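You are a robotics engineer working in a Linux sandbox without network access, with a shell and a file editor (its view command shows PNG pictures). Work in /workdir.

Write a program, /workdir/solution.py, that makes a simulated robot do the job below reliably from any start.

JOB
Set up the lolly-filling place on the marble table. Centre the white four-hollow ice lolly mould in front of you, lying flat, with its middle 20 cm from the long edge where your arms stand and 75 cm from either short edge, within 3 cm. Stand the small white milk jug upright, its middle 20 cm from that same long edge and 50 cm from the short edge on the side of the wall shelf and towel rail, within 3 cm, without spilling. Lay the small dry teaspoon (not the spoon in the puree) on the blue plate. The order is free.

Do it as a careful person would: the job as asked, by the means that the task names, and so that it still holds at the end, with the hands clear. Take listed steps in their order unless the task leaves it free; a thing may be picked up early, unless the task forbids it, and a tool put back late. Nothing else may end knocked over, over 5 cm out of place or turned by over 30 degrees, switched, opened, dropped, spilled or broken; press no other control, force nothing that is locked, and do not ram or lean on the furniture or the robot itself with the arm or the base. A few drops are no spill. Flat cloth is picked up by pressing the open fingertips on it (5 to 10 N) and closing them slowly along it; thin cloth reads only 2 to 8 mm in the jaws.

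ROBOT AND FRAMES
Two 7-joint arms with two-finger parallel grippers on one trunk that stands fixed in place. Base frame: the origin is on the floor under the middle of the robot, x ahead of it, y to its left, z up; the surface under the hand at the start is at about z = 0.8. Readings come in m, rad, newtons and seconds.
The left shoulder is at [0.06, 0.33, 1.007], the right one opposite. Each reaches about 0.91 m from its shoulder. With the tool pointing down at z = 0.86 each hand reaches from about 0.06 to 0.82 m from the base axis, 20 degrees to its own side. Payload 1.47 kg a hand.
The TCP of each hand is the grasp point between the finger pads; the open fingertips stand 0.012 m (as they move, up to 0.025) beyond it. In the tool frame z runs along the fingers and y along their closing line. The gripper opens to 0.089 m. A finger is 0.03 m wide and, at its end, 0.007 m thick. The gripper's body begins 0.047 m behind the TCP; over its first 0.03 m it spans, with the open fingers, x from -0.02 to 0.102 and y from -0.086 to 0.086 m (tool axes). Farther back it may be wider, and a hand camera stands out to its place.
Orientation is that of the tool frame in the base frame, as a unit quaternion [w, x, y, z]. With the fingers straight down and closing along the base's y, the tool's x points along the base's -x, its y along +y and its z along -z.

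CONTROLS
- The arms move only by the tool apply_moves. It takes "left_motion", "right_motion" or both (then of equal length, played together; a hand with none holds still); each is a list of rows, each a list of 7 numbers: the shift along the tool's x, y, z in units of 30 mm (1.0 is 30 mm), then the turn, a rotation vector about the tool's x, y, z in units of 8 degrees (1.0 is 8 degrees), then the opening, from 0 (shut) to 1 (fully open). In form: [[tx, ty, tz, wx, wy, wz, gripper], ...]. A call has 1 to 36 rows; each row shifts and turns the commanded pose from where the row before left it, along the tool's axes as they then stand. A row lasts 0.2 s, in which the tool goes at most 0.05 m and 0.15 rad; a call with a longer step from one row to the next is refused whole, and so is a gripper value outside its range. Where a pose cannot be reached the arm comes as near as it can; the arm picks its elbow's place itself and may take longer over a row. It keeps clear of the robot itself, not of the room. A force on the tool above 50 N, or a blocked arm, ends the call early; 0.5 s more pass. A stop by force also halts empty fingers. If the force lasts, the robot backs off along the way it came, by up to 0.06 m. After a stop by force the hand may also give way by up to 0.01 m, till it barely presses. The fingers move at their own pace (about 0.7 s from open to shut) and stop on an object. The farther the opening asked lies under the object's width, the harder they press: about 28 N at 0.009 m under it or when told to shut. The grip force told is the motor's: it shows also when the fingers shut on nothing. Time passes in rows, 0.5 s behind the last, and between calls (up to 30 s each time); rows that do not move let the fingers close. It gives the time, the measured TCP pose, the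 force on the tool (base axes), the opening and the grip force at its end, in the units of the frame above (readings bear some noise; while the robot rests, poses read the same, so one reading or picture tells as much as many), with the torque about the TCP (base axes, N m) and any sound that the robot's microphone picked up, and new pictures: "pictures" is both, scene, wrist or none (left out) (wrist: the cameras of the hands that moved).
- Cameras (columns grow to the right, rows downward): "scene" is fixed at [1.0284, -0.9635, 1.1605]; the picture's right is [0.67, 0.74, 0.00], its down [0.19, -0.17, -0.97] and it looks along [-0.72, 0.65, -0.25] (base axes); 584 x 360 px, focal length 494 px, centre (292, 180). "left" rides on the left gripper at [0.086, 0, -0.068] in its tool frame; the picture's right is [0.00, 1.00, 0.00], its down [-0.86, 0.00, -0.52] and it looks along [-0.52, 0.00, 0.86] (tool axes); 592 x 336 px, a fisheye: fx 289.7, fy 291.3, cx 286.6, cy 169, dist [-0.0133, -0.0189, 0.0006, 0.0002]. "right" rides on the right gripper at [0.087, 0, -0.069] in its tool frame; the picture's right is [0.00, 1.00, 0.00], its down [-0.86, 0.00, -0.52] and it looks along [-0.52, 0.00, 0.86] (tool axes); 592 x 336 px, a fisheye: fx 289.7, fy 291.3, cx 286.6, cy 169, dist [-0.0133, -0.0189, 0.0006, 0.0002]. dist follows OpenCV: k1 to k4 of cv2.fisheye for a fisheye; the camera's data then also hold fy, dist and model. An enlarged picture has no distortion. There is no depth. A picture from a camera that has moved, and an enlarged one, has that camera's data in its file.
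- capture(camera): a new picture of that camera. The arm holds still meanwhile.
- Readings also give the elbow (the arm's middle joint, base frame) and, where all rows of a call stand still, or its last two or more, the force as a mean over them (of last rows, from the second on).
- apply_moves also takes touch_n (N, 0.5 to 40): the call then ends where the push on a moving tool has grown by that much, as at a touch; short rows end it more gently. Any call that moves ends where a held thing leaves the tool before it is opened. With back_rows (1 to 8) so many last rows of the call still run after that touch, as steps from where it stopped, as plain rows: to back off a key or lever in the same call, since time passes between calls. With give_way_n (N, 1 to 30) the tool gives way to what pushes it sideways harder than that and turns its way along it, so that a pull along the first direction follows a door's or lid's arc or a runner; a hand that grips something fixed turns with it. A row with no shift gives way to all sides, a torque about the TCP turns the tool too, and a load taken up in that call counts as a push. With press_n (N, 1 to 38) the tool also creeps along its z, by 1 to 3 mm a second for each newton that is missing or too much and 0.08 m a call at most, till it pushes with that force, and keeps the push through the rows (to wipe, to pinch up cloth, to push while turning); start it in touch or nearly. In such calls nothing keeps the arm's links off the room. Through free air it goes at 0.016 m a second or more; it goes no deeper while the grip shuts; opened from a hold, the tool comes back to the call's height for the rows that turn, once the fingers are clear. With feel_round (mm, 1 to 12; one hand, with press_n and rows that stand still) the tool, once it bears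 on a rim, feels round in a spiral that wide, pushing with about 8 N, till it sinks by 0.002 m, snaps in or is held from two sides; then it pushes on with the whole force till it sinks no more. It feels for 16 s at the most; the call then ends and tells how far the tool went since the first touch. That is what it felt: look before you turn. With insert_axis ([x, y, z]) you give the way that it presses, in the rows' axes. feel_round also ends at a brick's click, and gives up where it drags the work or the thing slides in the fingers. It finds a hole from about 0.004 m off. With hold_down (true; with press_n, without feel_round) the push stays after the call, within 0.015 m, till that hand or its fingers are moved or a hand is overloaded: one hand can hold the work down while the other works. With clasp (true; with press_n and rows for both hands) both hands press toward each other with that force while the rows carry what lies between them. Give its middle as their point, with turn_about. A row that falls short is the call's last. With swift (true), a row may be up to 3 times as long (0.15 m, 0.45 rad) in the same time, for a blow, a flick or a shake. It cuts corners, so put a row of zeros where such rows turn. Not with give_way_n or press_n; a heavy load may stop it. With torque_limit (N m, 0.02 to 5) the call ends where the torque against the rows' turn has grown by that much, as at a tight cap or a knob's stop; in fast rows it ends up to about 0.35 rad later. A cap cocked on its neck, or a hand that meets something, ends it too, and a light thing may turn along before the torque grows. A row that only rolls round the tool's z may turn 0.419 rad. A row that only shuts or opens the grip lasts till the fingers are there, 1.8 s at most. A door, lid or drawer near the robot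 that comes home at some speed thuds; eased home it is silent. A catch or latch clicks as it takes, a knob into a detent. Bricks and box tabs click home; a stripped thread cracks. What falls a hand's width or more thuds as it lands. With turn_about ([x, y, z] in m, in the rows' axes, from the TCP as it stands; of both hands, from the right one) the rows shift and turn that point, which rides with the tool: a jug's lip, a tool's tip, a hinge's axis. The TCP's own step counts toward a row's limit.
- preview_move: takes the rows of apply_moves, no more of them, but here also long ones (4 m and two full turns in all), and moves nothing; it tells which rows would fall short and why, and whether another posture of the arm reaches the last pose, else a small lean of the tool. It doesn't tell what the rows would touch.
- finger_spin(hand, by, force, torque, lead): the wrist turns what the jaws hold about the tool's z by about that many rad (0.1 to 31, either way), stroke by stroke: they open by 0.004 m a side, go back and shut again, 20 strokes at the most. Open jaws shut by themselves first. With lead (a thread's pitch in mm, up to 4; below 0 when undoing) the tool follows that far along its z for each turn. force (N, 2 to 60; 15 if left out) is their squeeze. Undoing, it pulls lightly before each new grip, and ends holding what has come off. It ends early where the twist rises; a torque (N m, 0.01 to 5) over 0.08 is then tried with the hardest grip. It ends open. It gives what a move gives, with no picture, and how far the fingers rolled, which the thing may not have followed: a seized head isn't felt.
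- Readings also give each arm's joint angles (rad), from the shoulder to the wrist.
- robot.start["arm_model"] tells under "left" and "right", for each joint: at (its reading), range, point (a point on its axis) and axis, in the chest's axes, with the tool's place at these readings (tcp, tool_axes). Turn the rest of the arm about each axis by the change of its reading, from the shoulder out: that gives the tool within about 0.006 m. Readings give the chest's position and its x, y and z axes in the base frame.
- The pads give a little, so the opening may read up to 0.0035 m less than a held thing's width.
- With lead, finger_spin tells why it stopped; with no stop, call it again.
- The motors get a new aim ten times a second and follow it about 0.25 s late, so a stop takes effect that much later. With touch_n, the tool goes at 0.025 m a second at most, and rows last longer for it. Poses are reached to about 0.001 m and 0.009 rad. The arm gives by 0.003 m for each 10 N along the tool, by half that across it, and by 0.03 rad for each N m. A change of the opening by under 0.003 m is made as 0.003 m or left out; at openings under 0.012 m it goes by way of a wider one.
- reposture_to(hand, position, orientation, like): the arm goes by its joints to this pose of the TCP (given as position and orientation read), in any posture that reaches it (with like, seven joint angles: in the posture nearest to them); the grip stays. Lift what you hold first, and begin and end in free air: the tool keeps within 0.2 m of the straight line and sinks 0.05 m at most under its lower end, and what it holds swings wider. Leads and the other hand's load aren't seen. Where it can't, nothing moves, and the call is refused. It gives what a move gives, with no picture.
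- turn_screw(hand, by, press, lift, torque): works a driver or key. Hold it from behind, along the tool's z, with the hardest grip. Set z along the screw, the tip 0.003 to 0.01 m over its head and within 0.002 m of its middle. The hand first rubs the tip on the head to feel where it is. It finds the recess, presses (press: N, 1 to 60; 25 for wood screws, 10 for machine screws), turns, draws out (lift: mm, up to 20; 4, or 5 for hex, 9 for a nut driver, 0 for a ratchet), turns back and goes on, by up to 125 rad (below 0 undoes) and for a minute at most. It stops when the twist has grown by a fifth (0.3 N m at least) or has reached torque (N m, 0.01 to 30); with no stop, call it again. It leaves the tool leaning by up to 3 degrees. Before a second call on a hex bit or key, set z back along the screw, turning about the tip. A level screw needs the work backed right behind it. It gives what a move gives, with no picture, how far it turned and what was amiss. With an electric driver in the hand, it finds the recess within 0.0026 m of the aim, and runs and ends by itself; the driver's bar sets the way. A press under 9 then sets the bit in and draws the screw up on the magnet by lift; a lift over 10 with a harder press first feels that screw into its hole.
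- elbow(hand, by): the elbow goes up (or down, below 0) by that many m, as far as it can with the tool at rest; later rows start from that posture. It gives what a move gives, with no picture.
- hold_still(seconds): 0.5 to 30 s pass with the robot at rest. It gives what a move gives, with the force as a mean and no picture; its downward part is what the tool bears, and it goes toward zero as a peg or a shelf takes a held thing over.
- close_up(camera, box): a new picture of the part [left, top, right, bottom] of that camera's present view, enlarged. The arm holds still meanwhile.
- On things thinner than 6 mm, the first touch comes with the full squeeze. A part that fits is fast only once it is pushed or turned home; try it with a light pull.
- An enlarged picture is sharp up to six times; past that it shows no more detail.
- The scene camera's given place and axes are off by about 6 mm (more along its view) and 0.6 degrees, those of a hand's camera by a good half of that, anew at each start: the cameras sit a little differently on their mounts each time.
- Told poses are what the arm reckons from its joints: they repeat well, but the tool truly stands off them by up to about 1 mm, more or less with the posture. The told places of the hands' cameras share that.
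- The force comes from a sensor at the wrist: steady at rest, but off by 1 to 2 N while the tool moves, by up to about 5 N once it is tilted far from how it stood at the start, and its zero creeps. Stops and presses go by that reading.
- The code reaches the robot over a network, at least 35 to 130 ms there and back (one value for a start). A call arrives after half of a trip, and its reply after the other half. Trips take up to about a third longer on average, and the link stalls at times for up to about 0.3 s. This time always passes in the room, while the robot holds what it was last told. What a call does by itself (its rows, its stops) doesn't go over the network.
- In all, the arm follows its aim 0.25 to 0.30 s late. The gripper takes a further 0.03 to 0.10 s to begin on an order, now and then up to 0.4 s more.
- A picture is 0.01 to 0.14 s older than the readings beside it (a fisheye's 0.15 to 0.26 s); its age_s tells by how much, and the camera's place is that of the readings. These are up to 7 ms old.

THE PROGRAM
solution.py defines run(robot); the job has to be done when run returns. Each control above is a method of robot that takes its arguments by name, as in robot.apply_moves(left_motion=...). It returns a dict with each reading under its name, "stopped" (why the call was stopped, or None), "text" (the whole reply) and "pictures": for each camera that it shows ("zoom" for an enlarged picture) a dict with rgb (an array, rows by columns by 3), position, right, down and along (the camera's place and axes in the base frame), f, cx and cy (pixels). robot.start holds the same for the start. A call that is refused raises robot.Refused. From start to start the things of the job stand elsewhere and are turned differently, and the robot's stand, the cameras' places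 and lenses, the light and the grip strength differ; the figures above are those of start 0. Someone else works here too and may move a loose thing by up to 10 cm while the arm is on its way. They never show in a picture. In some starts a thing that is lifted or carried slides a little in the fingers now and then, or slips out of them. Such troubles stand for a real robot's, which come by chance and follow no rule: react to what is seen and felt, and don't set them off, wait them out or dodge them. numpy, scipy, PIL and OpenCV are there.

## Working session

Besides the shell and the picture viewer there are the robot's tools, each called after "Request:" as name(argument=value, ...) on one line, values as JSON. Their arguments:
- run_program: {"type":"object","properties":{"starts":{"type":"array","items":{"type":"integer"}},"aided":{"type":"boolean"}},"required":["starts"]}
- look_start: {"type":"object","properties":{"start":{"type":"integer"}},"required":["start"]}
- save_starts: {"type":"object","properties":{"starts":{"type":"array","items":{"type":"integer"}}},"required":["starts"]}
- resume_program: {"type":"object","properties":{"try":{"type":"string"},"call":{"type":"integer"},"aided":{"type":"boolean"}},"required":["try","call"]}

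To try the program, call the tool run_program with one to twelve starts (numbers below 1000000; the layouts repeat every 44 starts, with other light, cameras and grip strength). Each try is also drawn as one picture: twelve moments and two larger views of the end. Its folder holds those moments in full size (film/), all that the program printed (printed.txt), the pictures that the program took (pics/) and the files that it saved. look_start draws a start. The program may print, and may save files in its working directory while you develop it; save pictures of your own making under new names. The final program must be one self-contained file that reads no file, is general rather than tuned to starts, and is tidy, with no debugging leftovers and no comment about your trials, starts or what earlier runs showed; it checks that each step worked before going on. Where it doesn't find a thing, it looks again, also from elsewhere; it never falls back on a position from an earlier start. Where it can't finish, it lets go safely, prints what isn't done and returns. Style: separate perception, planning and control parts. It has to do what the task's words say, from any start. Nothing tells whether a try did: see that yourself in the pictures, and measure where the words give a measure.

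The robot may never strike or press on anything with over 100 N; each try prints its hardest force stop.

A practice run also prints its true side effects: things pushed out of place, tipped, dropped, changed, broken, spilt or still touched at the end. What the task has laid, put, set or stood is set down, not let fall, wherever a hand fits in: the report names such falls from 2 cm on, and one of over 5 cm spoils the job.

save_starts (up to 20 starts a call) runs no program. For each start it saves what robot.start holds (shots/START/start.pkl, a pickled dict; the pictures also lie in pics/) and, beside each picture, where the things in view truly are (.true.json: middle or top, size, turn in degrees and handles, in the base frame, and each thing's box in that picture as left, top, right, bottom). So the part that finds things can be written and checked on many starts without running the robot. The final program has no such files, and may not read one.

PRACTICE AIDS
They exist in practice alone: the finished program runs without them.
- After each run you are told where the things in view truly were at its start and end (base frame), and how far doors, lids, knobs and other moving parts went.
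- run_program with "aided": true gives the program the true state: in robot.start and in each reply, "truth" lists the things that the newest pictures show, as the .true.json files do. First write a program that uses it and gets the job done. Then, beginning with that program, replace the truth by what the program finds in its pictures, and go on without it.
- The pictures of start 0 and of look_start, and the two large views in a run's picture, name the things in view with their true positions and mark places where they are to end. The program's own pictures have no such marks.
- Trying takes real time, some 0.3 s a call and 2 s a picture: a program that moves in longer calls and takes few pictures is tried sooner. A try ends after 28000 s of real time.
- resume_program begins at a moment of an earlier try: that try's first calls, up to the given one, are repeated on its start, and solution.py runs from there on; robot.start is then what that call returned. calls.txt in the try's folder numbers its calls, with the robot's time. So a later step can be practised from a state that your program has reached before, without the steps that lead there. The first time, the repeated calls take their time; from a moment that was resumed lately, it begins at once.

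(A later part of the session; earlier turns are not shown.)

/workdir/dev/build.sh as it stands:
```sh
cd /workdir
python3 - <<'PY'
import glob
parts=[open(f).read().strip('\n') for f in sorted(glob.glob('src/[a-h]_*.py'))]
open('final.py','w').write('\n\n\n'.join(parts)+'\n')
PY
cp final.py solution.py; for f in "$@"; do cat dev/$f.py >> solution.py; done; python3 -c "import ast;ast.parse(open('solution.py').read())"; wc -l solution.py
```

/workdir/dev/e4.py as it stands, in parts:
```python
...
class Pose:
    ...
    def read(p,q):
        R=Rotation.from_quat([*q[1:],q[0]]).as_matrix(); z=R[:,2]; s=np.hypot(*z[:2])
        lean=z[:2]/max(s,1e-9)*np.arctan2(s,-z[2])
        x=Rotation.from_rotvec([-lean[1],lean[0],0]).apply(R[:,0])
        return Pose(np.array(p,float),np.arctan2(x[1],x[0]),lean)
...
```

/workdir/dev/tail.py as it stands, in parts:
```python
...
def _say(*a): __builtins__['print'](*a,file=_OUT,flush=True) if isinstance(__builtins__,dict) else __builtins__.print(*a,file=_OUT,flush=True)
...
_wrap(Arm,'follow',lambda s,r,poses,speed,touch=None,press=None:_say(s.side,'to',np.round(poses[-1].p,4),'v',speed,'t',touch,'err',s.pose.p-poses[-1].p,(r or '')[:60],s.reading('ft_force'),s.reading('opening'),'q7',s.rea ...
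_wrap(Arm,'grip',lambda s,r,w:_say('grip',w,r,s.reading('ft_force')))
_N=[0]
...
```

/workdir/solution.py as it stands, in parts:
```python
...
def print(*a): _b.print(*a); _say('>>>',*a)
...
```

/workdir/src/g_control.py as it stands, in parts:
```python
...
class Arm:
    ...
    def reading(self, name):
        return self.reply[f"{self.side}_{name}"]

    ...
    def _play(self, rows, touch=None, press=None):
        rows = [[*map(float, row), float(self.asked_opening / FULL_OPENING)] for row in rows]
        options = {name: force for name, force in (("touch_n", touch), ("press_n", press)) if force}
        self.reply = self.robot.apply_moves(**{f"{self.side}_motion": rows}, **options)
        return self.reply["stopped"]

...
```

Request:
run_program(starts=[27,29,30,31,53,63,72,99])

```text
start 27: the program ran to its end; ended at 254 s after 105 calls; force stops 0; side effects: none; picture: runs/027_start27/film.png
truly, at the start (base frame, m): milk jug middle [0.3, -0.368, 0.85], turned -90.0 degrees; marble table top [0.6, 0.05, 0.8], turned -90.0 degrees; teaspoon middle [0.65, -0.2, 0.807], turned -90.0 degrees; dessert plate top [0.38, 0.33, 0.806], turned -90.0 degrees; ice lolly mould middle [0.604, -0.022, 0.813], turned -137.0 degrees; lolly stick middle [0.514, -0.335, 0.821], turned -87.0 degrees; lolly stick middle [0.534, -0.335, 0.821], turned -92.0 degrees; lolly stick middle [0.555, -0.335, 0.821], turned -88.0 degrees; saucer middle [0.545, -0.335, 0.81], turned -90.0 degrees; lolly stick middle [0.576, -0.335, 0.821], turned -94.0 degrees; side plate middle [0.38, 0.33, 0.81], turned -90.0 degrees; spoon middle [0.619, 0.246, 0.857], turned -50.0 degrees; bowl middle [0.652, 0.207, 0.837], turned -90.0 degrees
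truly, at the end (base frame, m): milk jug middle [0.377, -0.211, 0.85], turned -86.0 degrees; marble table top [0.6, 0.05, 0.8], turned -90.0 degrees; teaspoon middle [0.381, 0.329, 0.813], turned 163.0 degrees; dessert plate top [0.38, 0.33, 0.806], turned -90.0 degrees; ice lolly mould middle [0.365, 0.047, 0.813], turned -90.0 degrees; dial middle [0.52, 0.52, 0.848], turned to 0.0 degrees (shut 0.0, open 355.0); banana middle [0.5, 0.68, 0.819], turned -78.0 degrees; kitchen timer middle [0.52, 0.52, 0.817], turned -102.0 degrees; side plate middle [0.38, 0.33, 0.81], turned -90.0 degrees; silicone spatula middle [0.57, -0.57, 0.806], turned -8.0 degrees; lolly stick middle [0.514, -0.335, 0.821], turned -87.0 degrees; lolly stick middle [0.534, -0.335, 0.821], turned -92.0 degrees; lolly stick middle [0.555, -0.335, 0.821], turned -88.0 degrees; saucer middle [0.545, -0.335, 0.81], turned -90.0 degrees; lolly stick middle [0.576, -0.335, 0.821], turned -94.0 degrees
truly, parts that move: dial turns from 0 (shut) to 355 (open) degrees: 0 at the start, 0 to 0 on the way, 0 at the end; kitchen scale tare button slides from 0 (shut) to 2 (open) mm: -0 at the start, -0 to -0 on the way, -0 at the end
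The mould, the jug and the teaspoon are in place.

start 29: the program ran to its end; ended at 265 s after 109 calls; force stops 0; side effects: none; picture: runs/027_start29/film.png
truly, at the start (base frame, m): milk jug middle [0.35, -0.418, 0.85], turned -90.0 degrees; marble table top [0.65, 0.0, 0.8], turned -90.0 degrees; teaspoon middle [0.7, -0.25, 0.807], turned -90.0 degrees; dessert plate top [0.43, 0.28, 0.806], turned -90.0 degrees; ice lolly mould middle [0.654, -0.072, 0.813], turned -137.0 degrees; lolly stick middle [0.564, -0.385, 0.821], turned -87.0 degrees; lolly stick middle [0.584, -0.385, 0.821], turned -92.0 degrees; lolly stick middle [0.605, -0.385, 0.821], turned -88.0 degrees; saucer middle [0.595, -0.385, 0.81], turned -90.0 degrees; lolly stick middle [0.626, -0.385, 0.821], turned -94.0 degrees; side plate middle [0.43, 0.28, 0.81], turned -90.0 degrees; spoon middle [0.669, 0.196, 0.857], turned -50.0 degrees; bowl middle [0.702, 0.157, 0.837], turned -90.0 degrees
truly, at the end (base frame, m): milk jug middle [0.424, -0.261, 0.85], turned -90.0 degrees; marble table top [0.65, 0.0, 0.8], turned -90.0 degrees; teaspoon middle [0.433, 0.28, 0.813], turned 28.0 degrees; dessert plate top [0.43, 0.28, 0.806], turned -90.0 degrees; ice lolly mould middle [0.415, -0.002, 0.813], turned -90.0 degrees; banana middle [0.55, 0.63, 0.819], turned -78.0 degrees; dial middle [0.57, 0.47, 0.848], turned to 0.0 degrees (shut 0.0, open 355.0); kitchen timer middle [0.57, 0.47, 0.817], turned -102.0 degrees; lolly stick middle [0.564, -0.385, 0.821], turned -87.0 degrees; lolly stick middle [0.584, -0.385, 0.821], turned -92.0 degrees; side plate middle [0.43, 0.28, 0.81], turned -90.0 degrees; lolly stick middle [0.605, -0.385, 0.821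], turned -88.0 degrees; saucer middle [0.595, -0.385, 0.81], turned -90.0 degrees; silicone spatula middle [0.62, -0.62, 0.806], turned -8.0 degrees
truly, parts that move: dial turns from 0 (shut) to 355 (open) degrees: 0 at the start, 0 to 0 on the way, 0 at the end; kitchen scale tare button slides from 0 (shut) to 2 (open) mm: -0 at the start, -0 to -0 on the way, -0 at the end
The mould, the jug and the teaspoon are in place.

start 30: the program ran to its end; ended at 259 s after 107 calls; force stops 0; side effects: none; picture: runs/027_start30/film.png
truly, at the start (base frame, m): milk jug middle [0.4, -0.318, 0.85], turned -90.0 degrees; marble table top [0.7, 0.1, 0.8], turned -90.0 degrees; teaspoon middle [0.75, -0.15, 0.807], turned -90.0 degrees; dessert plate top [0.48, 0.38, 0.806], turned -90.0 degrees; ice lolly mould middle [0.704, 0.028, 0.813], turned -137.0 degrees; side plate middle [0.48, 0.38, 0.81], turned -90.0 degrees; spoon middle [0.719, 0.296, 0.857], turned -50.0 degrees; bowl middle [0.752, 0.257, 0.837], turned -90.0 degrees; lolly stick middle [0.614, -0.285, 0.821], turned -87.0 degrees; lolly stick middle [0.634, -0.285, 0.821], turned -92.0 degrees; lolly stick middle [0.655, -0.285, 0.821], turned -88.0 degrees; saucer middle [0.645, -0.285, 0.81], turned -90.0 degrees; lolly stick middle [0.676, -0.285, 0.821], turned -94.0 degrees
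truly, at the end (base frame, m): milk jug middle [0.476, -0.16, 0.85], turned -88.0 degrees; marble table top [0.7, 0.1, 0.8], turned -90.0 degrees; teaspoon middle [0.481, 0.379, 0.813], turned 177.0 degrees; dessert plate top [0.48, 0.38, 0.806], turned -90.0 degrees; ice lolly mould middle [0.465, 0.098, 0.813], turned -90.0 degrees; dial middle [0.62, 0.57, 0.848], turned to 0.0 degrees (shut 0.0, open 355.0); side plate middle [0.48, 0.38, 0.81], turned -90.0 degrees; kitchen timer middle [0.62, 0.57, 0.817], turned -102.0 degrees; banana middle [0.6, 0.73, 0.819], turned -78.0 degrees
truly, parts that move: dial turns from 0 (shut) to 355 (open) degrees: 0 at the start, 0 to 0 on the way, 0 at the end
The mould, the jug and the teaspoon are in place.

start 31: the program ran to its end; ended at 253 s after 108 calls; force stops 0; side effects: none; picture: runs/027_start31/film.png
truly, at the start (base frame, m): milk jug middle [0.4, -0.318, 0.85], turned -90.0 degrees; marble table top [0.7, 0.1, 0.8], turned -90.0 degrees; teaspoon middle [0.75, -0.15, 0.807], turned -90.0 degrees; dessert plate top [0.48, 0.38, 0.806], turned -90.0 degrees; ice lolly mould middle [0.704, 0.028, 0.813], turned -137.0 degrees; lolly stick middle [0.614, -0.285, 0.821], turned -87.0 degrees; lolly stick middle [0.634, -0.285, 0.821], turned -92.0 degrees; lolly stick middle [0.655, -0.285, 0.821], turned -88.0 degrees; saucer middle [0.645, -0.285, 0.81], turned -90.0 degrees; side plate middle [0.48, 0.38, 0.81], turned -90.0 degrees; lolly stick middle [0.676, -0.285, 0.821], turned -94.0 degrees; spoon middle [0.719, 0.296, 0.857], turned -50.0 degrees; bowl middle [0.752, 0.257, 0.837], turned -90.0 degrees
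truly, at the end (base frame, m): milk jug middle [0.468, -0.167, 0.85], turned -89.0 degrees; marble table top [0.7, 0.1, 0.8], turned -90.0 degrees; teaspoon middle [0.479, 0.379, 0.813], turned 166.0 degrees; dessert plate top [0.48, 0.38, 0.806], turned -90.0 degrees; ice lolly mould middle [0.469, 0.098, 0.813], turned -90.0 degrees; dial middle [0.62, 0.57, 0.848], turned to 0.0 degrees (shut 0.0, open 355.0); side plate middle [0.48, 0.38, 0.81], turned -90.0 degrees; kitchen timer middle [0.62, 0.57, 0.817], turned -102.0 degrees; banana middle [0.6, 0.73, 0.819], turned -78.0 degrees
truly, parts that move: dial turns from 0 (shut) to 355 (open) degrees: 0 at the start, 0 to 0 on the way, 0 at the end
jug: the carry was stopped short
The mould, the jug and the teaspoon are in place.

start 53: the program ran to its end; ended at 253 s after 106 calls; force stops 0; side effects: none; picture: runs/027_start53/film.png
truly, at the start (base frame, m): milk jug middle [0.3, -0.368, 0.85], turned -90.0 degrees; marble table top [0.6, 0.05, 0.8], turned -90.0 degrees; teaspoon middle [0.65, -0.2, 0.807], turned -90.0 degrees; dessert plate top [0.38, 0.33, 0.806], turned -90.0 degrees; ice lolly mould middle [0.604, -0.022, 0.813], turned -137.0 degrees; lolly stick middle [0.514, -0.335, 0.821], turned -87.0 degrees; lolly stick middle [0.534, -0.335, 0.821], turned -92.0 degrees; lolly stick middle [0.555, -0.335, 0.821], turned -88.0 degrees; saucer middle [0.545, -0.335, 0.81], turned -90.0 degrees; lolly stick middle [0.576, -0.335, 0.821], turned -94.0 degrees; side plate middle [0.38, 0.33, 0.81], turned -90.0 degrees; spoon middle [0.619, 0.246, 0.857], turned -50.0 degrees; bowl middle [0.652, 0.207, 0.837], turned -90.0 degrees
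truly, at the end (base frame, m): milk jug middle [0.375, -0.21, 0.85], turned -89.0 degrees; marble table top [0.6, 0.05, 0.8], turned -90.0 degrees; teaspoon middle [0.38, 0.331, 0.813], turned 165.0 degrees; dessert plate top [0.38, 0.33, 0.806], turned -90.0 degrees; ice lolly mould middle [0.365, 0.051, 0.813], turned -90.0 degrees; dial middle [0.52, 0.52, 0.848], turned to 0.0 degrees (shut 0.0, open 355.0); banana middle [0.5, 0.68, 0.819], turned -78.0 degrees; kitchen timer middle [0.52, 0.52, 0.817], turned -102.0 degrees; side plate middle [0.38, 0.33, 0.81], turned -90.0 degrees; silicone spatula middle [0.57, -0.57, 0.806], turned -8.0 degrees; lolly stick middle [0.514, -0.335, 0.821], turned -87.0 degrees; lolly stick middle [0.534, -0.335, 0.821], turned -92.0 degrees; lolly stick middle [0.555, -0.335, 0.821], turned -88.0 degrees; saucer middle [0.545, -0.335, 0.81], turned -90.0 degrees; lolly stick middle [0.576, -0.335, 0.821], turned -94.0 degrees
truly, parts that move: dial turns from 0 (shut) to 355 (open) degrees: 0 at the start, 0 to 0 on the way, 0 at the end; kitchen scale tare button slides from 0 (shut) to 2 (open) mm: -0 at the start, -0 to -0 on the way, -0 at the end
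The mould, the jug and the teaspoon are in place.

start 63: the program ran to its end; ended at 245 s after 99 calls; force stops 0; side effects: none; picture: runs/027_start63/film.png
truly, at the start (base frame, m): milk jug middle [0.3, -0.318, 0.85], turned -90.0 degrees; marble table top [0.6, 0.1, 0.8], turned -90.0 degrees; teaspoon middle [0.65, -0.15, 0.807], turned -90.0 degrees; dessert plate top [0.38, 0.38, 0.806], turned -90.0 degrees; ice lolly mould middle [0.604, 0.028, 0.813], turned -137.0 degrees; lolly stick middle [0.514, -0.285, 0.821], turned -87.0 degrees; lolly stick middle [0.534, -0.285, 0.821], turned -92.0 degrees; lolly stick middle [0.555, -0.285, 0.821], turned -88.0 degrees; saucer middle [0.545, -0.285, 0.81], turned -90.0 degrees; lolly stick middle [0.576, -0.285, 0.821], turned -94.0 degrees; side plate middle [0.38, 0.38, 0.81], turned -90.0 degrees; spoon middle [0.619, 0.296, 0.857], turned -50.0 degrees; bowl middle [0.652, 0.257, 0.837], turned -90.0 degrees; silicone spatula middle [0.57, -0.52, 0.806], turned -8.0 degrees
truly, at the end (base frame, m): milk jug middle [0.377, -0.156, 0.85], turned -86.0 degrees; marble table top [0.6, 0.1, 0.8], turned -90.0 degrees; teaspoon middle [0.386, 0.378, 0.813], turned -13.0 degrees; dessert plate top [0.38, 0.38, 0.806], turned -90.0 degrees; ice lolly mould middle [0.365, 0.1, 0.813], turned -90.0 degrees; dial middle [0.52, 0.57, 0.848], turned to 0.0 degrees (shut 0.0, open 355.0); kitchen timer middle [0.52, 0.57, 0.817], turned -102.0 degrees; side plate middle [0.38, 0.38, 0.81], turned -90.0 degrees; banana middle [0.5, 0.73, 0.819], turned -78.0 degrees; silicone spatula middle [0.57, -0.52, 0.806], turned -8.0 degrees; lolly stick middle [0.514, -0.285, 0.821],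 turned -87.0 degrees
truly, parts that move: dial turns from 0 (shut) to 355 (open) degrees: 0 at the start, 0 to 0 on the way, 0 at the end
teaspoon: it does not show where it was
The mould, the jug and the teaspoon are in place.

start 72: the program ran to its end; ended at 233 s after 91 calls; force stops 0; side effects: none; picture: runs/027_start72/film.png
truly, at the start (base frame, m): milk jug middle [0.3, -0.468, 0.85], turned -90.0 degrees; marble table top [0.6, -0.05, 0.8], turned -90.0 degrees; teaspoon middle [0.65, -0.3, 0.807], turned -90.0 degrees; dessert plate top [0.38, 0.23, 0.806], turned -90.0 degrees; ice lolly mould middle [0.604, -0.122, 0.813], turned -137.0 degrees; spoon middle [0.619, 0.146, 0.857], turned -50.0 degrees; bowl middle [0.652, 0.107, 0.837], turned -90.0 degrees; side plate middle [0.38, 0.23, 0.81], turned -90.0 degrees; lolly stick middle [0.514, -0.435, 0.821], turned -87.0 degrees; lolly stick middle [0.534, -0.435, 0.821], turned -92.0 degrees; lolly stick middle [0.555, -0.435, 0.821], turned -88.0 degrees; saucer middle [0.545, -0.435, 0.81], turned -90.0 degrees; lolly stick middle [0.576, -0.435, 0.821], turned -94.0 degrees; lettuce middle [0.808, 0.07, 0.844], turned -90.0 degrees; dial middle [0.52, 0.42, 0.848], turned to 0.0 degrees (shut 0.0, open 355.0); kitchen timer middle [0.52, 0.42, 0.817], turned -102.0 degrees
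truly, at the end (base frame, m): milk jug middle [0.38, -0.311, 0.85], turned -90.0 degrees; marble table top [0.6, -0.05, 0.8], turned -90.0 degrees; teaspoon middle [0.384, 0.231, 0.814], turned 163.0 degrees; dessert plate top [0.38, 0.23, 0.806], turned -90.0 degrees; ice lolly mould middle [0.368, -0.051, 0.813], turned -90.0 degrees; banana middle [0.5, 0.58, 0.819], turned -78.0 degrees; dial middle [0.52, 0.42, 0.848], turned to 0.0 degrees (shut 0.0, open 355.0); lolly stick middle [0.514, -0.435, 0.821], turned -87.0 degrees; lolly stick middle [0.534, -0.435, 0.821], turned -92.0 degrees; kitchen timer middle [0.52, 0.42, 0.817], turned -102.0 degrees; lolly stick middle [0.555, -0.435, 0.821], turned -88.0 degrees; saucer middle [0.545, -0.435, 0.81], turned -90.0 degrees; lolly stick middle [0.576, -0.435, 0.821], turned -94.0 degrees; silicone spatula middle [0.57, -0.67, 0.806], turned -8.0 degrees
truly, parts that move: dial turns from 0 (shut) to 355 (open) degrees: 0 at the start, 0 to 0 on the way, 0 at the end; kitchen scale tare button slides from 0 (shut) to 2 (open) mm: -0 at the start, -0 to -0 on the way, -0 at the end
The mould, the jug and the teaspoon are in place.

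start 99: the program ran to its end; ended at 296 s after 126 calls; force stops 0; side effects: none; picture: runs/027_start99/film.png
truly, at the start (base frame, m): milk jug middle [0.35, -0.318, 0.85], turned -90.0 degrees; marble table top [0.65, 0.1, 0.8], turned -90.0 degrees; teaspoon middle [0.7, -0.15, 0.807], turned -90.0 degrees; dessert plate top [0.43, 0.38, 0.806], turned -90.0 degrees; ice lolly mould middle [0.654, 0.028, 0.813], turned -137.0 degrees; side plate middle [0.43, 0.38, 0.81], turned -90.0 degrees; spoon middle [0.669, 0.296, 0.857], turned -50.0 degrees; bowl middle [0.702, 0.257, 0.837], turned -90.0 degrees; lolly stick middle [0.564, -0.285, 0.821], turned -87.0 degrees; lolly stick middle [0.584, -0.285, 0.821], turned -92.0 degrees; lolly stick middle [0.605, -0.285, 0.821], turned -88.0 degrees; saucer middle [0.595, -0.285, 0.81], turned -90.0 degrees; lolly stick middle [0.626, -0.285, 0.821], turned -94.0 degrees
truly, at the end (base frame, m): milk jug middle [0.425, -0.158, 0.85], turned -91.0 degrees; marble table top [0.65, 0.1, 0.8], turned -90.0 degrees; teaspoon middle [0.429, 0.379, 0.813], turned 163.0 degrees; dessert plate top [0.43, 0.38, 0.806], turned -90.0 degrees; ice lolly mould middle [0.418, 0.099, 0.813], turned -90.0 degrees; dial middle [0.57, 0.57, 0.848], turned to 0.0 degrees (shut 0.0, open 355.0); side plate middle [0.43, 0.38, 0.81], turned -90.0 degrees; kitchen timer middle [0.57, 0.57, 0.817], turned -102.0 degrees; banana middle [0.55, 0.73, 0.819], turned -78.0 degrees; silicone spatula middle [0.62, -0.52, 0.806], turned -8.0 degrees
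truly, parts that move: dial turns from 0 (shut) to 355 (open) degrees: 0 at the start, 0 to 0 on the way, 0 at the end
teaspoon: it does not show where it was
mould: it slipped out of the fingers
The mould, the jug and the teaspoon are in place.
```

```bash
cd /workdir; n=$(grep -n "PLAN jug" runs/027_start31/trace.txt | head -1 | cut -d: -f1); sed -n "${n},\$p" runs/027_start31/trace.txt | sed 's/np\.//g; s/array//g' | grep -v cand | cut -c1-260 | head -30; for r in runs/027*; do echo $r $(grep -c ELBOW $r/trace.txt) $(grep -o "elb [0-9.]*" $r/trace.txt | awk '{print $2}' | sort -n | head -1); done; grep -h -A0 "v 0.025 t 4.0" runs/027*/trace.txt | grep "0.06[0-9]* q7" | cut -c1-200
```

```text
PLAN jug ('right', 3.1, (0, 0), ([0., 0.]), 'floor', 0.0, False_, 0.08, True, 0.28, ([ 0.4753, -0.1425]), -86, float64(0.014))
left to [0.33 0.58 1.1 ] v 0.2 t None err [-0.0018 -0.0005  0.0001]  [0.1, 0.1, 0.1] 0.0887 q7 0.155 elb 1.2919 [-0.0239, 0.3458] 190.8 
right to [ 0.3974 -0.3015  1.027 ] v 0.2 t None err [ 0.0003  0.0001 -0.0003]  [-0.2, -0.2, 0.1] 0.0883 q7 -1.351 elb 1.284 [-0.015, -0.4103] 195.8 
  look 27 right
  match jug 1 True (0.68, ([ 0.3991, -0.3024]), -89, 0.0)
right to [ 0.3991 -0.3024  0.962 ] v 0.08 t None err [-0.0008  0.0002  0.0004]  [0.0, -0.2, 0.3] 0.0883 q7 -1.302 elb 1.287 [-0.008, -0.4029] 198.4 
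  look 28 right
  unmoved True
right to [ 0.3991 -0.3024  0.932 ] v 0.025 t 4.0 err [0.0004 0.0001 0.0004]  [-0.1, 0.0, 0.4] 0.0883 q7 -1.316 elb 1.291 [0.0022, -0.398] 201.4 
  look 29 right
  unmoved True
right to [ 0.3991 -0.3024  0.887 ] v 0.02 t 4.0 err [0.0004 0.0005 0.0002]  [-0.1, -0.2, 0.1] 0.0883 q7 -1.332 elb 1.2969 [0.0219, -0.387] 205.3 
grip 0.05 0.0623 [-1.9, -0.3, 0.4]
right to [ 0.3991 -0.3019  0.901 ] v 0.03 t None err [ 0.0004 -0.0004 -0.001 ]  [-0.1, -0.1, -4.0] 0.0623 q7 -1.326 elb 1.295 [0.015, -0.39] 209.0 
right to [ 0.4753 -0.1425  0.901 ] v 0.025 t 4.0 err [-0.0086 -0.0085  0.0004] stopped in row 20 (right hand): the force on the tool change [0.7, 0.4, 0.1] 0.0639 q7 -1.218 elb 1.3 [0.1072, -0.3101] 218.5 
>>> jug: the carry was stopped short
right to [ 0.4667 -0.151   0.881 ] v 0.008 t 3.5 err [ 0.0005 -0.0003  0.0206] stopped in row 3 (right hand): the force on the tool changed [0.9, 0.3, 0.0] 0.062 q7 -1.22 elb 1.3 [0.1072, -0.3101] 219.6 
grip 0.089 0.0887 [-0.1, 0.0, -0.2]
right to [ 0.4665 -0.152   1.027 ] v 0.08 t None err [0.0002 0.0009 0.0002]  [0.0, -0.2, -0.1] 0.0887 q7 -1.189 elb 1.3039 [0.0811, -0.3332] 224.2 
  look 30 right
  match jug 1 True (0.64, ([ 0.4679, -0.1508]), -87, 0.0)
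== end of go
left to [0.33 0.58 1.1 ] v 0.2 t None err [ 0.0005  0.0003 -0.0002]  [-0.2, 0.1, 0.1] 0.0887 q7 0.154 elb 1.2929 [-0.0219, 0.3462] 226.0 
right to [ 0.34   -0.2492  1.122 ] v 0.2 t None err [ 0.0009 -0.0007  0.0008]  [-0.2, 0.0, -0.1] 0.0887 q7 -1.283 elb 1.25 [-0.0619, -0.4521] 228.2 
  look 31 right
right to [ 0.3624 -0.12    1.2067] v 0.2 t None err [ 0.0006  0.0017 -0.0008]  [0.0, -0.2, -0.1] 0.0887 q7 0.522 elb 1.2809 [-0.055, -0.331] 232.8 
  look 32 right
right to [ 0.33 -0.58  1.1 ] v 0.2 t None err [ 0.0008 -0.0012 -0.0004]  [0.1, -0.1, -0.1] 0.0887 q7 0.136 elb 1.2929 [-0.021, -0.3438] 236.5 
left to [0.34   0.2492 1.122 ] v 0.2 t None err [-0.0003 -0.0004  0.001 ]  [-0.3, -0.2, 0.2] 0.0887 q7 -1.272 elb 1.2489 [-0.0621, 0.4529] 241.9 
  look 33 left
runs/027_start27 3 1.1611
runs/027_start29 6 1.178
runs/027_start30 1 1.1491
runs/027_start31 2 1.151
runs/027_start53 3 1.1631
runs/027_start63 2 1.137
runs/027_start72 5 1.1779
runs/027_start99 2 1.1621
right to [ 0.3753 -0.1925  0.901 ] v 0.025 t 4.0 err [-0.      0.0008  0.0003]  [0.9, -0.5, -3.8] 0.0629 q7 1.78 elb 1.298 [0.0011, -0.313] 212.8 
right to [ 0.4233 -0.2425  0.901 ] v 0.025 t 4.0 err [ 0.0003 -0.0008 -0.001 ]  [-0.7, -0.2, -3.9] 0.0615 q7 1.693 elb 1.3038 [0.0418, -0.3219] 223.1 
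right to [ 0.4754 -0.1425  0.901 ] v 0.025 t 4.0 err [-0.0001  0.0004 -0.0005]  [0.1, 0.5, -3.5] 0.0628 q7 -1.211 elb 1.298 [0.1159, -0.3002] 221.9 
right to [ 0.4753 -0.1425  0.901 ] v 0.025 t 4.0 err [-0.0086 -0.0085  0.0004] stopped in row 20 (right hand): the force on the tool change [0.7, 0.4, 0.1] 0.0639 q7 -1.218 elb 1.3 [0.1072, -0.3101] 2
right to [ 0.3756 -0.1905  0.901 ] v 0.025 t 4.0 err [-0.0019  0.0006 -0.0004]  [-0.3, -0.3, -3.7] 0.0628 q7 1.768 elb 1.296 [-0.005, -0.3] 212.4 
right to [ 0.3757 -0.1405  0.901 ] v 0.025 t 4.0 err [0.0007 0.0002 0.0001]  [0.2, 0.0, -3.8] 0.0629 q7 -1.058 elb 1.3041 [0.042, -0.3409] 206.1 
right to [ 0.3795 -0.2925  0.901 ] v 0.025 t 4.0 err [-0.0002 -0.0007  0.0009]  [-0.5, 0.3, -3.8] 0.0629 q7 1.749 elb 1.2928 [-0.01, -0.371] 187.7 
right to [ 0.4254 -0.1411  0.901 ] v 0.025 t 4.0 err [-0.0003  0.0007  0.0006]  [0.8, 0.1, -3.5] 0.0629 q7 -1.112 elb 1.3039 [0.078, -0.3211] 258.9 
```

```bash
cd /workdir; bash dev/build.sh; python3 - <<'EOF'
import ast,re,collections
s=open('solution.py').read(); t=ast.parse(s)
print('long lines',[i+1 for i,l in enumerate(s.split('\n')) if len(l)>120])
names=collections.Counter(re.findall(r'[A-Za-z_]\w*',s))
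defs=set()
for n in ast.walk(t):
    if isinstance(n,(ast.FunctionDef,ast.ClassDef)): defs.add(n.name)
    if isinstance(n,ast.Name) and isinstance(n.ctx,ast.Store): defs.add(n.id)
    if isinstance(n,ast.Attribute) and isinstance(n.ctx,ast.Store): defs.add(n.attr)
    if isinstance(n,ast.alias): defs.add(n.asname or n.name)
    if isinstance(n,ast.arg): defs.add(n.arg)
print('used once',[d for d in defs if names[d]<2])
print(re.findall(r'.*(?:open\(|truth|trial|start \d|debug|TODO).*',s))
EOF
sed -n '/^class Arm/,/^class ShutHand/p' solution.py; sed -n '/def aim/,/def centre_over/p' solution.py
```

```text
1391 solution.py
long lines []
used once []
[]
class Arm:
    """One arm's moves, grip and camera. It keeps the newest readings."""

    def __init__(self, robot, side):
        self.robot, self.side = robot, side
        self.reply = robot.start
        self.asked_opening = FULL_OPENING
        self.mount = np.zeros(6)

    def reading(self, name):
        return self.reply[f"{self.side}_{name}"]

    @property
    def pose(self):
        return Pose.from_reading(self.reading("position"), self.reading("orientation"))

    def is_at(self, goal):
        return norm(self.pose.p - goal.p) < 0.005 and norm(self.pose.axes - goal.axes) < 0.06

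    def _play(self, rows, touch=None, press=None):
        rows = [[*map(float, row), float(self.asked_opening / FULL_OPENING)] for row in rows]
        options = {name: force for name, force in (("touch_n", touch), ("press_n", press)) if force}
        self.reply = self.robot.apply_moves(**{f"{self.side}_motion": rows}, **options)
        return self.reply["stopped"]

    def follow(self, poses, speed, touch=None, press=None):
        """Go through the poses, easing in and out; gives the reason if the move was stopped."""
        here = self.pose
        middle = azimuth(self.side, here.p) + SIDES[self.side] * self.reading("joint angles")[6]
        knots = [[*here.p, middle + wrap(here.heading - middle), *here.lean]]
        for pose in poses:
            outward = azimuth(self.side, pose.p)
            knots.append([*pose.p, outward + wrap(pose.heading - outward), *pose.lean])
        knots = np.array(knots)
        steps = np.diff(knots, axis=0)
        turns = np.abs(steps[:, 3]) + np.linalg.norm(steps[:, 4:], axis=1)
        times = np.maximum(np.linalg.norm(steps[:, :3], axis=1) / speed, turns / min(0.65, 7 * speed))
        clock = np.r_[0, np.cumsum(times + 1e-6)] / ROW_TIME
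        calls = int(np.ceil(clock[-1] / (MOST_ROWS - 4)))
        share = clock[-1] / calls
        count = int(np.ceil(share)) + (0 if speed < 0.015 else 3)
        pace = np.minimum(np.minimum(np.arange(count) + 1, count - np.arange(count)), 1 if speed < 0.015 else 4)
        for call in range(calls):
            moments = share * (call + np.r_[0, np.cumsum(pace)] / pace.sum())
            states = np.array([np.interp(moments, clock, column) for column in knots.T]).T
            way = [Pose(state[:3], state[3], state[4:]) for state in states]
            if self._play(map(row_between, way, way[1:]), touch, press):
                break
        return self.reply["stopped"]

    def move(self, goal, speed, touch=None):
        return self.follow([goal], speed, touch)

    def travel(self, goal, opening):
        """Go through free air, over everything on the table; tells whether the goal was reached."""
        self.asked_opening = opening
        for _ in range(2):
            if norm(self.pose.p - goal.p) < 0.001 and self.is_at(goal):
                break
            if self.move(goal, 0.2):
                self.move(self.pose.raised(0.03), 0.05)
                return False
            self._raise_elbow()
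            if self.is_at(goal):
                break
        return self.is_at(goal)

    def _raise_elbow(self):
        """Turning the wrist swings the elbow sideways. Swung farther than the turn accounts for, it
        could bring the forearm against the trunk."""
        outward = azimuth(self.side, self.pose.p)
        swing = turned((self.reading("elbow") - shoulder(self.side))[:2], -outward)[1]
        if abs(swing) > 0.08 + 0.06 * abs(wrap(self.pose.heading - outward)):
            with suppress(self.robot.Refused):
                self.reply = self.robot.elbow(hand=self.side, by=0.1)

    def grip(self, opening):
        """Drive the jaws to an opening; gives the opening that they reached."""
        self.asked_opening = opening
        self._play(np.zeros((5, 6)))
        return self.reading("opening")

    def touch_down(self, depth, force):
        """Sink gently, by the depth at most; tells whether something was touched."""
        return bool(self.move(self.pose.raised(-depth), 0.008, force))

    def look(self):
        picture = self.robot.capture(camera=self.side)["pictures"][self.side]
        return View(picture, self.side, self.pose, self.reading("opening"), self.mount)


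class Hand:
    """One arm taking, carrying and setting down one thing. Each step raises Setback if it fails."""

    def __init__(self, arm, grasp):
        self.arm, self.handling, self.grasp = arm, grasp.handling, grasp

    @property
    def holds(self):
        least, most = self.handling.width
        return least < self.arm.reading("opening") < most and self.arm.asked_opening == self.handling.squeeze

    def sink_to(self, height):
        goal = self.grasp.pose.raised(self.grasp.floor + height)
        clear = height >= self.handling.looks[0]
        if self.arm.move(goal, 0.08 if clear else 0.025, None if clear else 4.0) or not self.arm.is_at(goal):
            raise Setback("the hand did not get down to it")

    def take(self):
        """Go down and grip. Fingers astride a rim stay above it, so that they can't get hold of it."""
        if self.grasp.astride:
            self._lower(self.grasp.pose.raised(self.grasp.floor + 0.0015), 0.008)
        elif self.handling.depth > 0:
            self._lower(self.grasp.pose, 0.02)
        else:
            self._feel_for_floor()
        self.arm.grip(self.handling.squeeze)
        if not self.holds:
            raise Setback(f"the jaws closed to {1000 * self.arm.reading('opening'):.0f} mm, which is not its width")

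    def _lower(self, goal, speed):
        self.arm.move(goal, speed, 4.0)
        if self.arm.pose.p[2] > goal.p[2] + 0.005:
            raise Setback("the fingers met something on the way down")

    def _feel_for_floor(self):
        """Bring the fingertips just over what the thing lies on. A hand that leans sideways has one
        finger higher, so it closes most of the way and sinks again."""
        self._touch_and_ease_off(self.arm.pose.p[2] - self.grasp.pose.p[2] + 0.005)
        if abs(self.grasp.pose.axes[2, 1]) > 0.08:
            self.arm.grip(0.013)
            self._touch_and_ease_off(0.008)

    def _touch_and_ease_off(self, depth):
        if not self.arm.touch_down(depth, 3.0):
            raise Setback("the fingertips did not find the table")
        self.arm.move(self.arm.pose.raised(0.001), 0.01)

    def carry(self, poses):
        """Lift the thing and take it along the poses."""
        lifted = self.arm.pose
        lifted = lifted.raised(max(poses[0].p[2] - lifted.p[2], 0.004))
        self._go([lifted], 0.03, None)
        self._go(poses[1:], self.handling.speed, self.handling.guard)

    def _go(self, poses, speed, guard):
        stopped = self.arm.follow(poses, speed, guard)
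        if not self.holds or "left the tool" in (stopped or ""):
            raise Setback("it slipped out of the fingers")
        if stopped or not self.arm.is_at(poses[-1]):
            raise Setback("the carry was stopped short")

    def shift(self, by):
        self._go([replace(self.arm.pose, p=self.arm.pose.p + [*by, 0.0])], 0.06, None)

    def let_go(self):
        """Set down whatever is still held, open the jaws and rise clear."""
        if self.holds:
            self.arm.touch_down(max(self.arm.pose.p[2] - self.grasp.pose.p[2], 0.0) + 0.006, 3.5)
        if self.arm.asked_opening != self.handling.opening:
            self.arm.grip(self.handling.opening)
        rise = self.grasp.pose.p[2] + HOVER - self.arm.pose.p[2]
        if rise > 0.005:
            self.arm.move(self.arm.pose.raised(rise), 0.08)


class ShutHand(Hand):
    def aim(self, transfer):
        """Hover over a thing and look. Gives the transfer with its grasp set right, or None if it must
        be planned anew. Where look after look disagrees, the newest one is gone by."""
        shape, grasp, believed = transfer.shape, transfer.grasp, self.scene.places[transfer.shape]
        arm, hover, failures = self.arm_alone(grasp.side), grasp.pose.raised(HOVER), self.failures[shape]
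        if not arm.travel(hover, grasp.handling.opening):
            failures.note(grasp, 3.0)
            return None
        if failures.unsettled < 2:
            self.look_for(shape, arm)
        if not self.can_plan(shape) or not believed.agrees(self.scene.places[shape], 0.012, 0.012, 0.12):
            failures.unsettled += 1
            return None
        failures.unsettled = 0
        grasp = replace(grasp, pose=grasp.pose.carried(believed, self.scene.places[shape]))
        if not arm.is_at(hover):
            self.arm_alone(grasp.side).travel(grasp.pose.raised(HOVER), grasp.handling.opening)
        return replace(transfer, grasp=grasp)

    def bring(self, transfer):
        """One go at a transfer. It ends with the hand empty and the thing seen anew."""
        shape, grasp, source = transfer.shape, transfer.grasp, self.scene.places[transfer.shape]
        arm, failures, taken = self.arms[grasp.side], self.failures[shape], False
        hand = (ShutHand if grasp.handling is SLIDING else Hand)(arm, grasp)
        try:
            for height in hand.handling.looks:
                hand.sink_to(height)
                if not self.scene.is_unmoved(shape, arm.look()):
                    raise Setback("it does not show where it was")
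            hand.take()
            taken = True
            hand.carry([grasp.pose.carried(source, place).raised(lift) for place, lift in transfer.route])
            if shape is SPOON and transfer.final:
                self.centre_over_plate(hand)
        except Setback as setback:
            print(f"{shape.name}: {setback}")
            failures.note(grasp, 0.05 if taken else 0.25)
        finally:
            hand.let_go()
        failures.missed = [] if taken else [*failures.missed, grasp.spot]
        turn = arm.pose.heading - grasp.pose.heading
        under_hand = arm.pose.p[:2] + turned(source.xy - grasp.pose.p[:2], turn)
        self.scene.places[shape] = Place(under_hand, wrap(source.yaw + turn))
        self.look_for(shape, arm)
        if shape is SPOON and is_done(self.scene, shape):
            self.look_for(PLATE, self.arm_alone(arm.side))

    def centre_over_plate(self, hand):
```

```bash
cd /workdir; python3 - <<'EOF'
def sub(f,a,b,n=1):
    s=open(f).read(); assert s.count(a)>=1,(f,a); open(f,'w').write(s.replace(a,b,n))
sub('src/g_control.py','''        """Drive the jaws to an opening; gives the opening that they reached."""
        self.asked_opening = opening
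        self._play(np.zeros((5, 6)))
        return self.reading("opening")
''','''        self.asked_opening = opening
        self._play(np.zeros((5, 6)))
''')
sub('src/h_job.py','Where look after look disagrees, the newest one is gone by.','After two looks that disagree, it goes by the newer one.')
sub('dev/tail.py',"_say('grip',w,r,","_say('grip',w,s.reading('opening'),")
EOF
bash dev/build.sh tail x_rim
```

```text
1476 solution.py
```

Request:
run_program(starts=[93,137,151,156], aided=true)

```text
start 93: the program ran to its end; ended at 513 s after 240 calls; force stops 0; side effects: teaspoon on the floor; dessert plate was pushed out of place; teaspoon was dropped, not set down; picture: runs/028_start93/film.png
truly, at the start (base frame, m): milk jug middle [0.3, -0.268, 0.85], turned -90.0 degrees; marble table top [0.6, 0.15, 0.8], turned -90.0 degrees; teaspoon middle [0.65, -0.1, 0.807], turned -90.0 degrees; dessert plate top [0.38, 0.43, 0.806], turned -90.0 degrees; ice lolly mould middle [0.604, 0.078, 0.813], turned -137.0 degrees; lolly stick middle [0.514, -0.235, 0.821], turned -87.0 degrees; lolly stick middle [0.534, -0.235, 0.821], turned -92.0 degrees; lolly stick middle [0.555, -0.235, 0.821], turned -88.0 degrees; saucer middle [0.545, -0.235, 0.81], turned -90.0 degrees; lolly stick middle [0.576, -0.235, 0.821], turned -94.0 degrees; side plate middle [0.38, 0.43, 0.81], turned -90.0 degrees; spoon middle [0.619, 0.346, 0.857], turned -50.0 degrees; bowl middle [0.652, 0.307, 0.837], turned -90.0 degrees; silicone spatula middle [0.57, -0.47, 0.806], turned -8.0 degrees
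truly, at the end (base frame, m): milk jug middle [0.3, -0.268, 0.85], turned -90.0 degrees; marble table top [0.6, 0.15, 0.8], turned -90.0 degrees; dessert plate top [0.25, 0.602, 0.806], turned -63.0 degrees; ice lolly mould middle [0.604, 0.078, 0.813], turned -137.0 degrees; side plate middle [0.25, 0.602, 0.81], turned -63.0 degrees; dial middle [0.52, 0.62, 0.848], turned to 0.0 degrees (shut 0.0, open 355.0); kitchen timer middle [0.52, 0.62, 0.817], turned -102.0 degrees; banana middle [0.5, 0.78, 0.819], turned -78.0 degrees; silicone spatula middle [0.57, -0.47, 0.806], turned -8.0 degrees
truly, parts that move: dial turns from 0 (shut) to 355 (open) degrees: 0 at the start, 0 to 0 on the way, 0 at the end; cutlery drawer slides from 0 (shut) to 340 (open) mm: 0 at the start, 0 to 0 on the way, 0 at the end; linen drawer slides from 0 (shut) to 340 (open) mm: 0 at the start, 0 to 0 on the way, 0 at the end; kitchen scale tare button slides from 0 (shut) to 2 (open) mm: -0 at the start, -0 to -0 on the way, -0 at the end
DROP at [ 0.0048 -0.1289] 0.129 radial 72 lift 0.03
  truth ([0.386, 0.302, 0.807], -15.0) belief (array([0.3842, 0.3019]), -15, np.float64(0.63), 0.0)
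episode 0 done True goes 2
DROP at [ 0.0049 -0.1058] 0.106 radial 109 lift 0.033
  truth ([0.388, 0.321, 0.807], 15.0) belief (array([0.3883, 0.3215]), 15, np.float64(0.69), 0.0)
teaspoon: the jaws closed to 0 mm, which is not its width
teaspoon: the jaws closed to 0 mm, which is not its width
teaspoon: not made out from above, looking from other sides
teaspoon: not made out from above, looking from other sides
teaspoon: the jaws closed to 0 mm, which is not its width
teaspoon: the jaws closed to 0 mm, which is not its width
episode 1 done True goes 10
DROP at [ 0.1166 -0.0204] 0.118 radial -68 lift 0.033
teaspoon: not made out from above, looking from other sides
  truth ([0.129, 0.237, 0.008], -26.0) belief (array([ 0.966 , -0.2724]), 104, np.float64(0.37), 0.007)
NO PLAN
episode 2 done False goes 0

start 137: the program ran to its end; ended at 544 s after 253 calls; force stops 0; side effects: teaspoon was let fall 3 cm into its place; picture: runs/028_start137/film.png
truly, at the start (base frame, m): milk jug middle [0.3, -0.268, 0.85], turned -90.0 degrees; marble table top [0.6, 0.15, 0.8], turned -90.0 degrees; teaspoon middle [0.65, -0.1, 0.807], turned -90.0 degrees; dessert plate top [0.38, 0.43, 0.806], turned -90.0 degrees; ice lolly mould middle [0.604, 0.078, 0.813], turned -137.0 degrees; lolly stick middle [0.514, -0.235, 0.821], turned -87.0 degrees; lolly stick middle [0.534, -0.235, 0.821], turned -92.0 degrees; lolly stick middle [0.555, -0.235, 0.821], turned -88.0 degrees; saucer middle [0.545, -0.235, 0.81], turned -90.0 degrees; lolly stick middle [0.576, -0.235, 0.821], turned -94.0 degrees; spoon middle [0.619, 0.346, 0.857], turned -50.0 degrees; bowl middle [0.652, 0.307, 0.837], turned -90.0 degrees; side plate middle [0.38, 0.43, 0.81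], turned -90.0 degrees; silicone spatula middle [0.57, -0.47, 0.806], turned -8.0 degrees
truly, at the end (base frame, m): milk jug middle [0.3, -0.268, 0.85], turned -90.0 degrees; marble table top [0.6, 0.15, 0.8], turned -90.0 degrees; teaspoon middle [0.384, 0.432, 0.813], turned -71.0 degrees; dessert plate top [0.38, 0.43, 0.806], turned -90.0 degrees; ice lolly mould middle [0.604, 0.078, 0.813], turned -137.0 degrees; dial middle [0.52, 0.62, 0.848], turned to 0.0 degrees (shut 0.0, open 355.0); side plate middle [0.38, 0.43, 0.81], turned -90.0 degrees; kitchen timer middle [0.52, 0.62, 0.817], turned -102.0 degrees; banana middle [0.5, 0.78, 0.819], turned -78.0 degrees; silicone spatula middle [0.57, -0.47, 0.806], turned -8.0 degrees
truly, parts that move: dial turns from 0 (shut) to 355 (open) degrees: 0 at the start, 0 to 0 on the way, 0 at the end
DROP at [-0.0056  0.1088] 0.109 radial 71 lift 0.03
  truth ([0.388, 0.331, 0.807], -13.0) belief (array([0.3884, 0.332 ]), -15, np.float64(0.51), 0.007)
teaspoon: not made out from above, looking from other sides
teaspoon: the jaws closed to 0 mm, which is not its width
teaspoon: not made out from above, looking from other sides
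teaspoon: not made out from above, looking from other sides
teaspoon: the jaws closed to 0 mm, which is not its width
teaspoon: not made out from above, looking from other sides
episode 0 done True goes 5
DROP at [-0.1197  0.0036] 0.12 radial 120 lift 0.033
  truth ([0.255, 0.429, 0.807], -64.0) belief (array([0.2557, 0.43  ]), -63, np.float64(0.59), 0.0)
teaspoon: not made out from above, looking from other sides
episode 1 done True goes 1
DROP at [0.0852 0.0569] 0.102 radial 95 lift 0.033
teaspoon: not made out from above, looking from other sides
  truth ([0.298, 0.366, 0.807], -66.0) belief (array([0.2989, 0.3665]), -66, np.float64(0.46), 0.0)
teaspoon: the jaws closed to 0 mm, which is not its width
teaspoon: not made out from above, looking from other sides
teaspoon: the jaws closed to 0 mm, which is not its width
episode 2 done True goes 4
no target
DROP at [-0.0025 -0.0011] 0.003 radial -98 lift 0.033
  truth ([0.384, 0.432, 0.813], -71.0) belief (array([0.3838, 0.4344]), -71, np.float64(0.7), 0.007)
episode 3 done True goes 0

start 151: the program ran to its end; ended at 537 s after 253 calls; force stops 0; side effects: teaspoon was let fall 2 cm into its place; picture: runs/028_start151/film.png
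truly, at the start (base frame, m): milk jug middle [0.3, -0.318, 0.85], turned -90.0 degrees; marble table top [0.6, 0.1, 0.8], turned -90.0 degrees; teaspoon middle [0.65, -0.15, 0.807], turned -90.0 degrees; dessert plate top [0.38, 0.38, 0.806], turned -90.0 degrees; ice lolly mould middle [0.604, 0.028, 0.813], turned -137.0 degrees; lolly stick middle [0.514, -0.285, 0.821], turned -87.0 degrees; lolly stick middle [0.534, -0.285, 0.821], turned -92.0 degrees; lolly stick middle [0.555, -0.285, 0.821], turned -88.0 degrees; saucer middle [0.545, -0.285, 0.81], turned -90.0 degrees; lolly stick middle [0.576, -0.285, 0.821], turned -94.0 degrees; side plate middle [0.38, 0.38, 0.81], turned -90.0 degrees; spoon middle [0.619, 0.296, 0.857], turned -50.0 degrees; bowl middle [0.652, 0.257, 0.837], turned -90.0 degrees
truly, at the end (base frame, m): milk jug middle [0.3, -0.318, 0.85], turned -90.0 degrees; marble table top [0.6, 0.1, 0.8], turned -90.0 degrees; teaspoon middle [0.381, 0.382, 0.813], turned -3.0 degrees; dessert plate top [0.38, 0.38, 0.806], turned -90.0 degrees; ice lolly mould middle [0.604, 0.028, 0.813], turned -137.0 degrees; dial middle [0.52, 0.57, 0.848], turned to 0.0 degrees (shut 0.0, open 355.0); kitchen timer middle [0.52, 0.57, 0.817], turned -102.0 degrees; side plate middle [0.38, 0.38, 0.81], turned -90.0 degrees; banana middle [0.5, 0.73, 0.819], turned -78.0 degrees; silicone spatula middle [0.57, -0.52, 0.806], turned -8.0 degrees; lolly stick middle [0.514, -0.285, 0.821], turned -87.0 degrees
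truly, parts that move: dial turns from 0 (shut) to 355 (open) degrees: 0 at the start, 0 to 0 on the way, 0 at the end
DROP at [-0.0116  0.087 ] 0.088 radial 84 lift 0.03
teaspoon: it slipped out of the fingers
  truth ([0.576, -0.164, 0.807], 1.0) belief (array([ 0.5733, -0.1626]), 1, np.float64(0.75), 0.0)
teaspoon: it slipped out of the fingers
episode 0 done True goes 3
DROP at [0.0957 0.0539] 0.11 radial 101 lift 0.033
  truth ([0.286, 0.33, 0.807], -60.0) belief (array([0.2884, 0.3329]), -64, np.float64(0.62), 0.0)
teaspoon: the jaws closed to 0 mm, which is not its width
teaspoon: it does not show where it was
teaspoon: not made out from above, looking from other sides
teaspoon: not made out from above, looking from other sides
teaspoon: it slipped out of the fingers
episode 1 done True goes 9
DROP at [ 0.0499 -0.0989] 0.111 radial 96 lift 0.033
  truth ([0.392, 0.271, 0.807], 2.0) belief (array([0.3863, 0.2733]), 6, np.float64(0.64), 0.0)
teaspoon: the jaws closed to 0 mm, which is not its width
teaspoon: the jaws closed to 0 mm, which is not its width
episode 2 done True goes 4
no target
DROP at [0.0009 0.0004] 0.001 radial -23 lift 0.033
  truth ([0.381, 0.382, 0.813], -3.0) belief (array([0.3776, 0.3834]), -2, np.float64(0.79), 0.007)
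episode 3 done True goes 0

start 156: the program ran to its end; ended at 312 s after 147 calls; force stops 0; side effects: teaspoon was let fall 2 cm into its place; picture: runs/028_start156/film.png
truly, at the start (base frame, m): milk jug middle [0.3, -0.268, 0.85], turned -90.0 degrees; marble table top [0.6, 0.15, 0.8], turned -90.0 degrees; teaspoon middle [0.65, -0.1, 0.807], turned -90.0 degrees; dessert plate top [0.38, 0.43, 0.806], turned -90.0 degrees; ice lolly mould middle [0.604, 0.078, 0.813], turned -137.0 degrees; lolly stick middle [0.514, -0.235, 0.821], turned -87.0 degrees; lolly stick middle [0.534, -0.235, 0.821], turned -92.0 degrees; lolly stick middle [0.555, -0.235, 0.821], turned -88.0 degrees; saucer middle [0.545, -0.235, 0.81], turned -90.0 degrees; lolly stick middle [0.576, -0.235, 0.821], turned -94.0 degrees; side plate middle [0.38, 0.43, 0.81], turned -90.0 degrees; spoon middle [0.619, 0.346, 0.857], turned -50.0 degrees; bowl middle [0.652, 0.307, 0.837], turned -90.0 degrees; silicone spatula middle [0.57, -0.47, 0.806], turned -8.0 degrees
truly, at the end (base frame, m): milk jug middle [0.3, -0.268, 0.85], turned -90.0 degrees; marble table top [0.6, 0.15, 0.8], turned -90.0 degrees; teaspoon middle [0.391, 0.424, 0.814], turned -42.0 degrees; dessert plate top [0.38, 0.43, 0.806], turned -90.0 degrees; ice lolly mould middle [0.604, 0.078, 0.813], turned -137.0 degrees; dial middle [0.52, 0.62, 0.848], turned to 0.0 degrees (shut 0.0, open 355.0); side plate middle [0.38, 0.43, 0.81], turned -90.0 degrees; kitchen timer middle [0.52, 0.62, 0.817], turned -102.0 degrees; banana middle [0.5, 0.78, 0.819], turned -78.0 degrees; silicone spatula middle [0.57, -0.47, 0.806], turned -8.0 degrees
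truly, parts that move: dial turns from 0 (shut) to 355 (open) degrees: 0 at the start, 0 to 0 on the way, 0 at the end
DROP at [-0.0041  0.0888] 0.089 radial 70 lift 0.03
teaspoon: it slipped out of the fingers
  truth ([0.652, -0.098, 0.807], -88.0) belief (array([ 0.6523, -0.0962]), -87, np.float64(0.74), 0.0)
teaspoon: it slipped out of the fingers
episode 0 done True goes 3
DROP at [-0.0945  0.0684] 0.117 radial 69 lift 0.033
teaspoon: it slipped out of the fingers
  truth ([0.378, 0.425, 0.813], -20.0) belief (array([0.3772, 0.4265]), -23, np.float64(0.77), 0.007)
episode 1 done True goes 0
DROP at [0.0904 0.0647] 0.111 radial 96 lift 0.033
  truth ([0.288, 0.367, 0.807], -45.0) belief (array([0.287 , 0.3666]), -46, np.float64(0.55), 0.0)
teaspoon: not made out from above, looking from other sides
episode 2 done True goes 3
no target
DROP at [ 0.0101 -0.0059] 0.012 radial -11 lift 0.033
  truth ([0.391, 0.424, 0.814], -42.0) belief (array([0.3888, 0.4245]), -42, np.float64(0.77), 0.007)
episode 3 done True goes 0
```

```bash
cd /workdir; for r in runs/028*; do echo $r elbows $(grep -c ELBOW $r/trace.txt) min $(grep -o "elb [0-9.]*" $r/trace.txt | awk '{print $2}' | sort -n | head -1) blocked $(grep -c blocked $r/trace.txt) slides $(grep -c "v 0.015" $r/trace.txt); grep episode $r/printed.txt; done
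```

```text
runs/028_start137 elbows 6 min 1.1441 blocked 0 slides 2
episode 0 done True goes 5
episode 1 done True goes 1
episode 2 done True goes 4
episode 3 done True goes 0
runs/028_start151 elbows 3 min 1.0439 blocked 0 slides 2
episode 0 done True goes 3
episode 1 done True goes 9
episode 2 done True goes 4
episode 3 done True goes 0
runs/028_start156 elbows 2 min 1.1391 blocked 0 slides 0
episode 0 done True goes 3
episode 1 done True goes 0
episode 2 done True goes 3
episode 3 done True goes 0
runs/028_start93 elbows 5 min 1.146 blocked 0 slides 2
episode 0 done True goes 2
episode 1 done True goes 10
episode 2 done False goes 0
```

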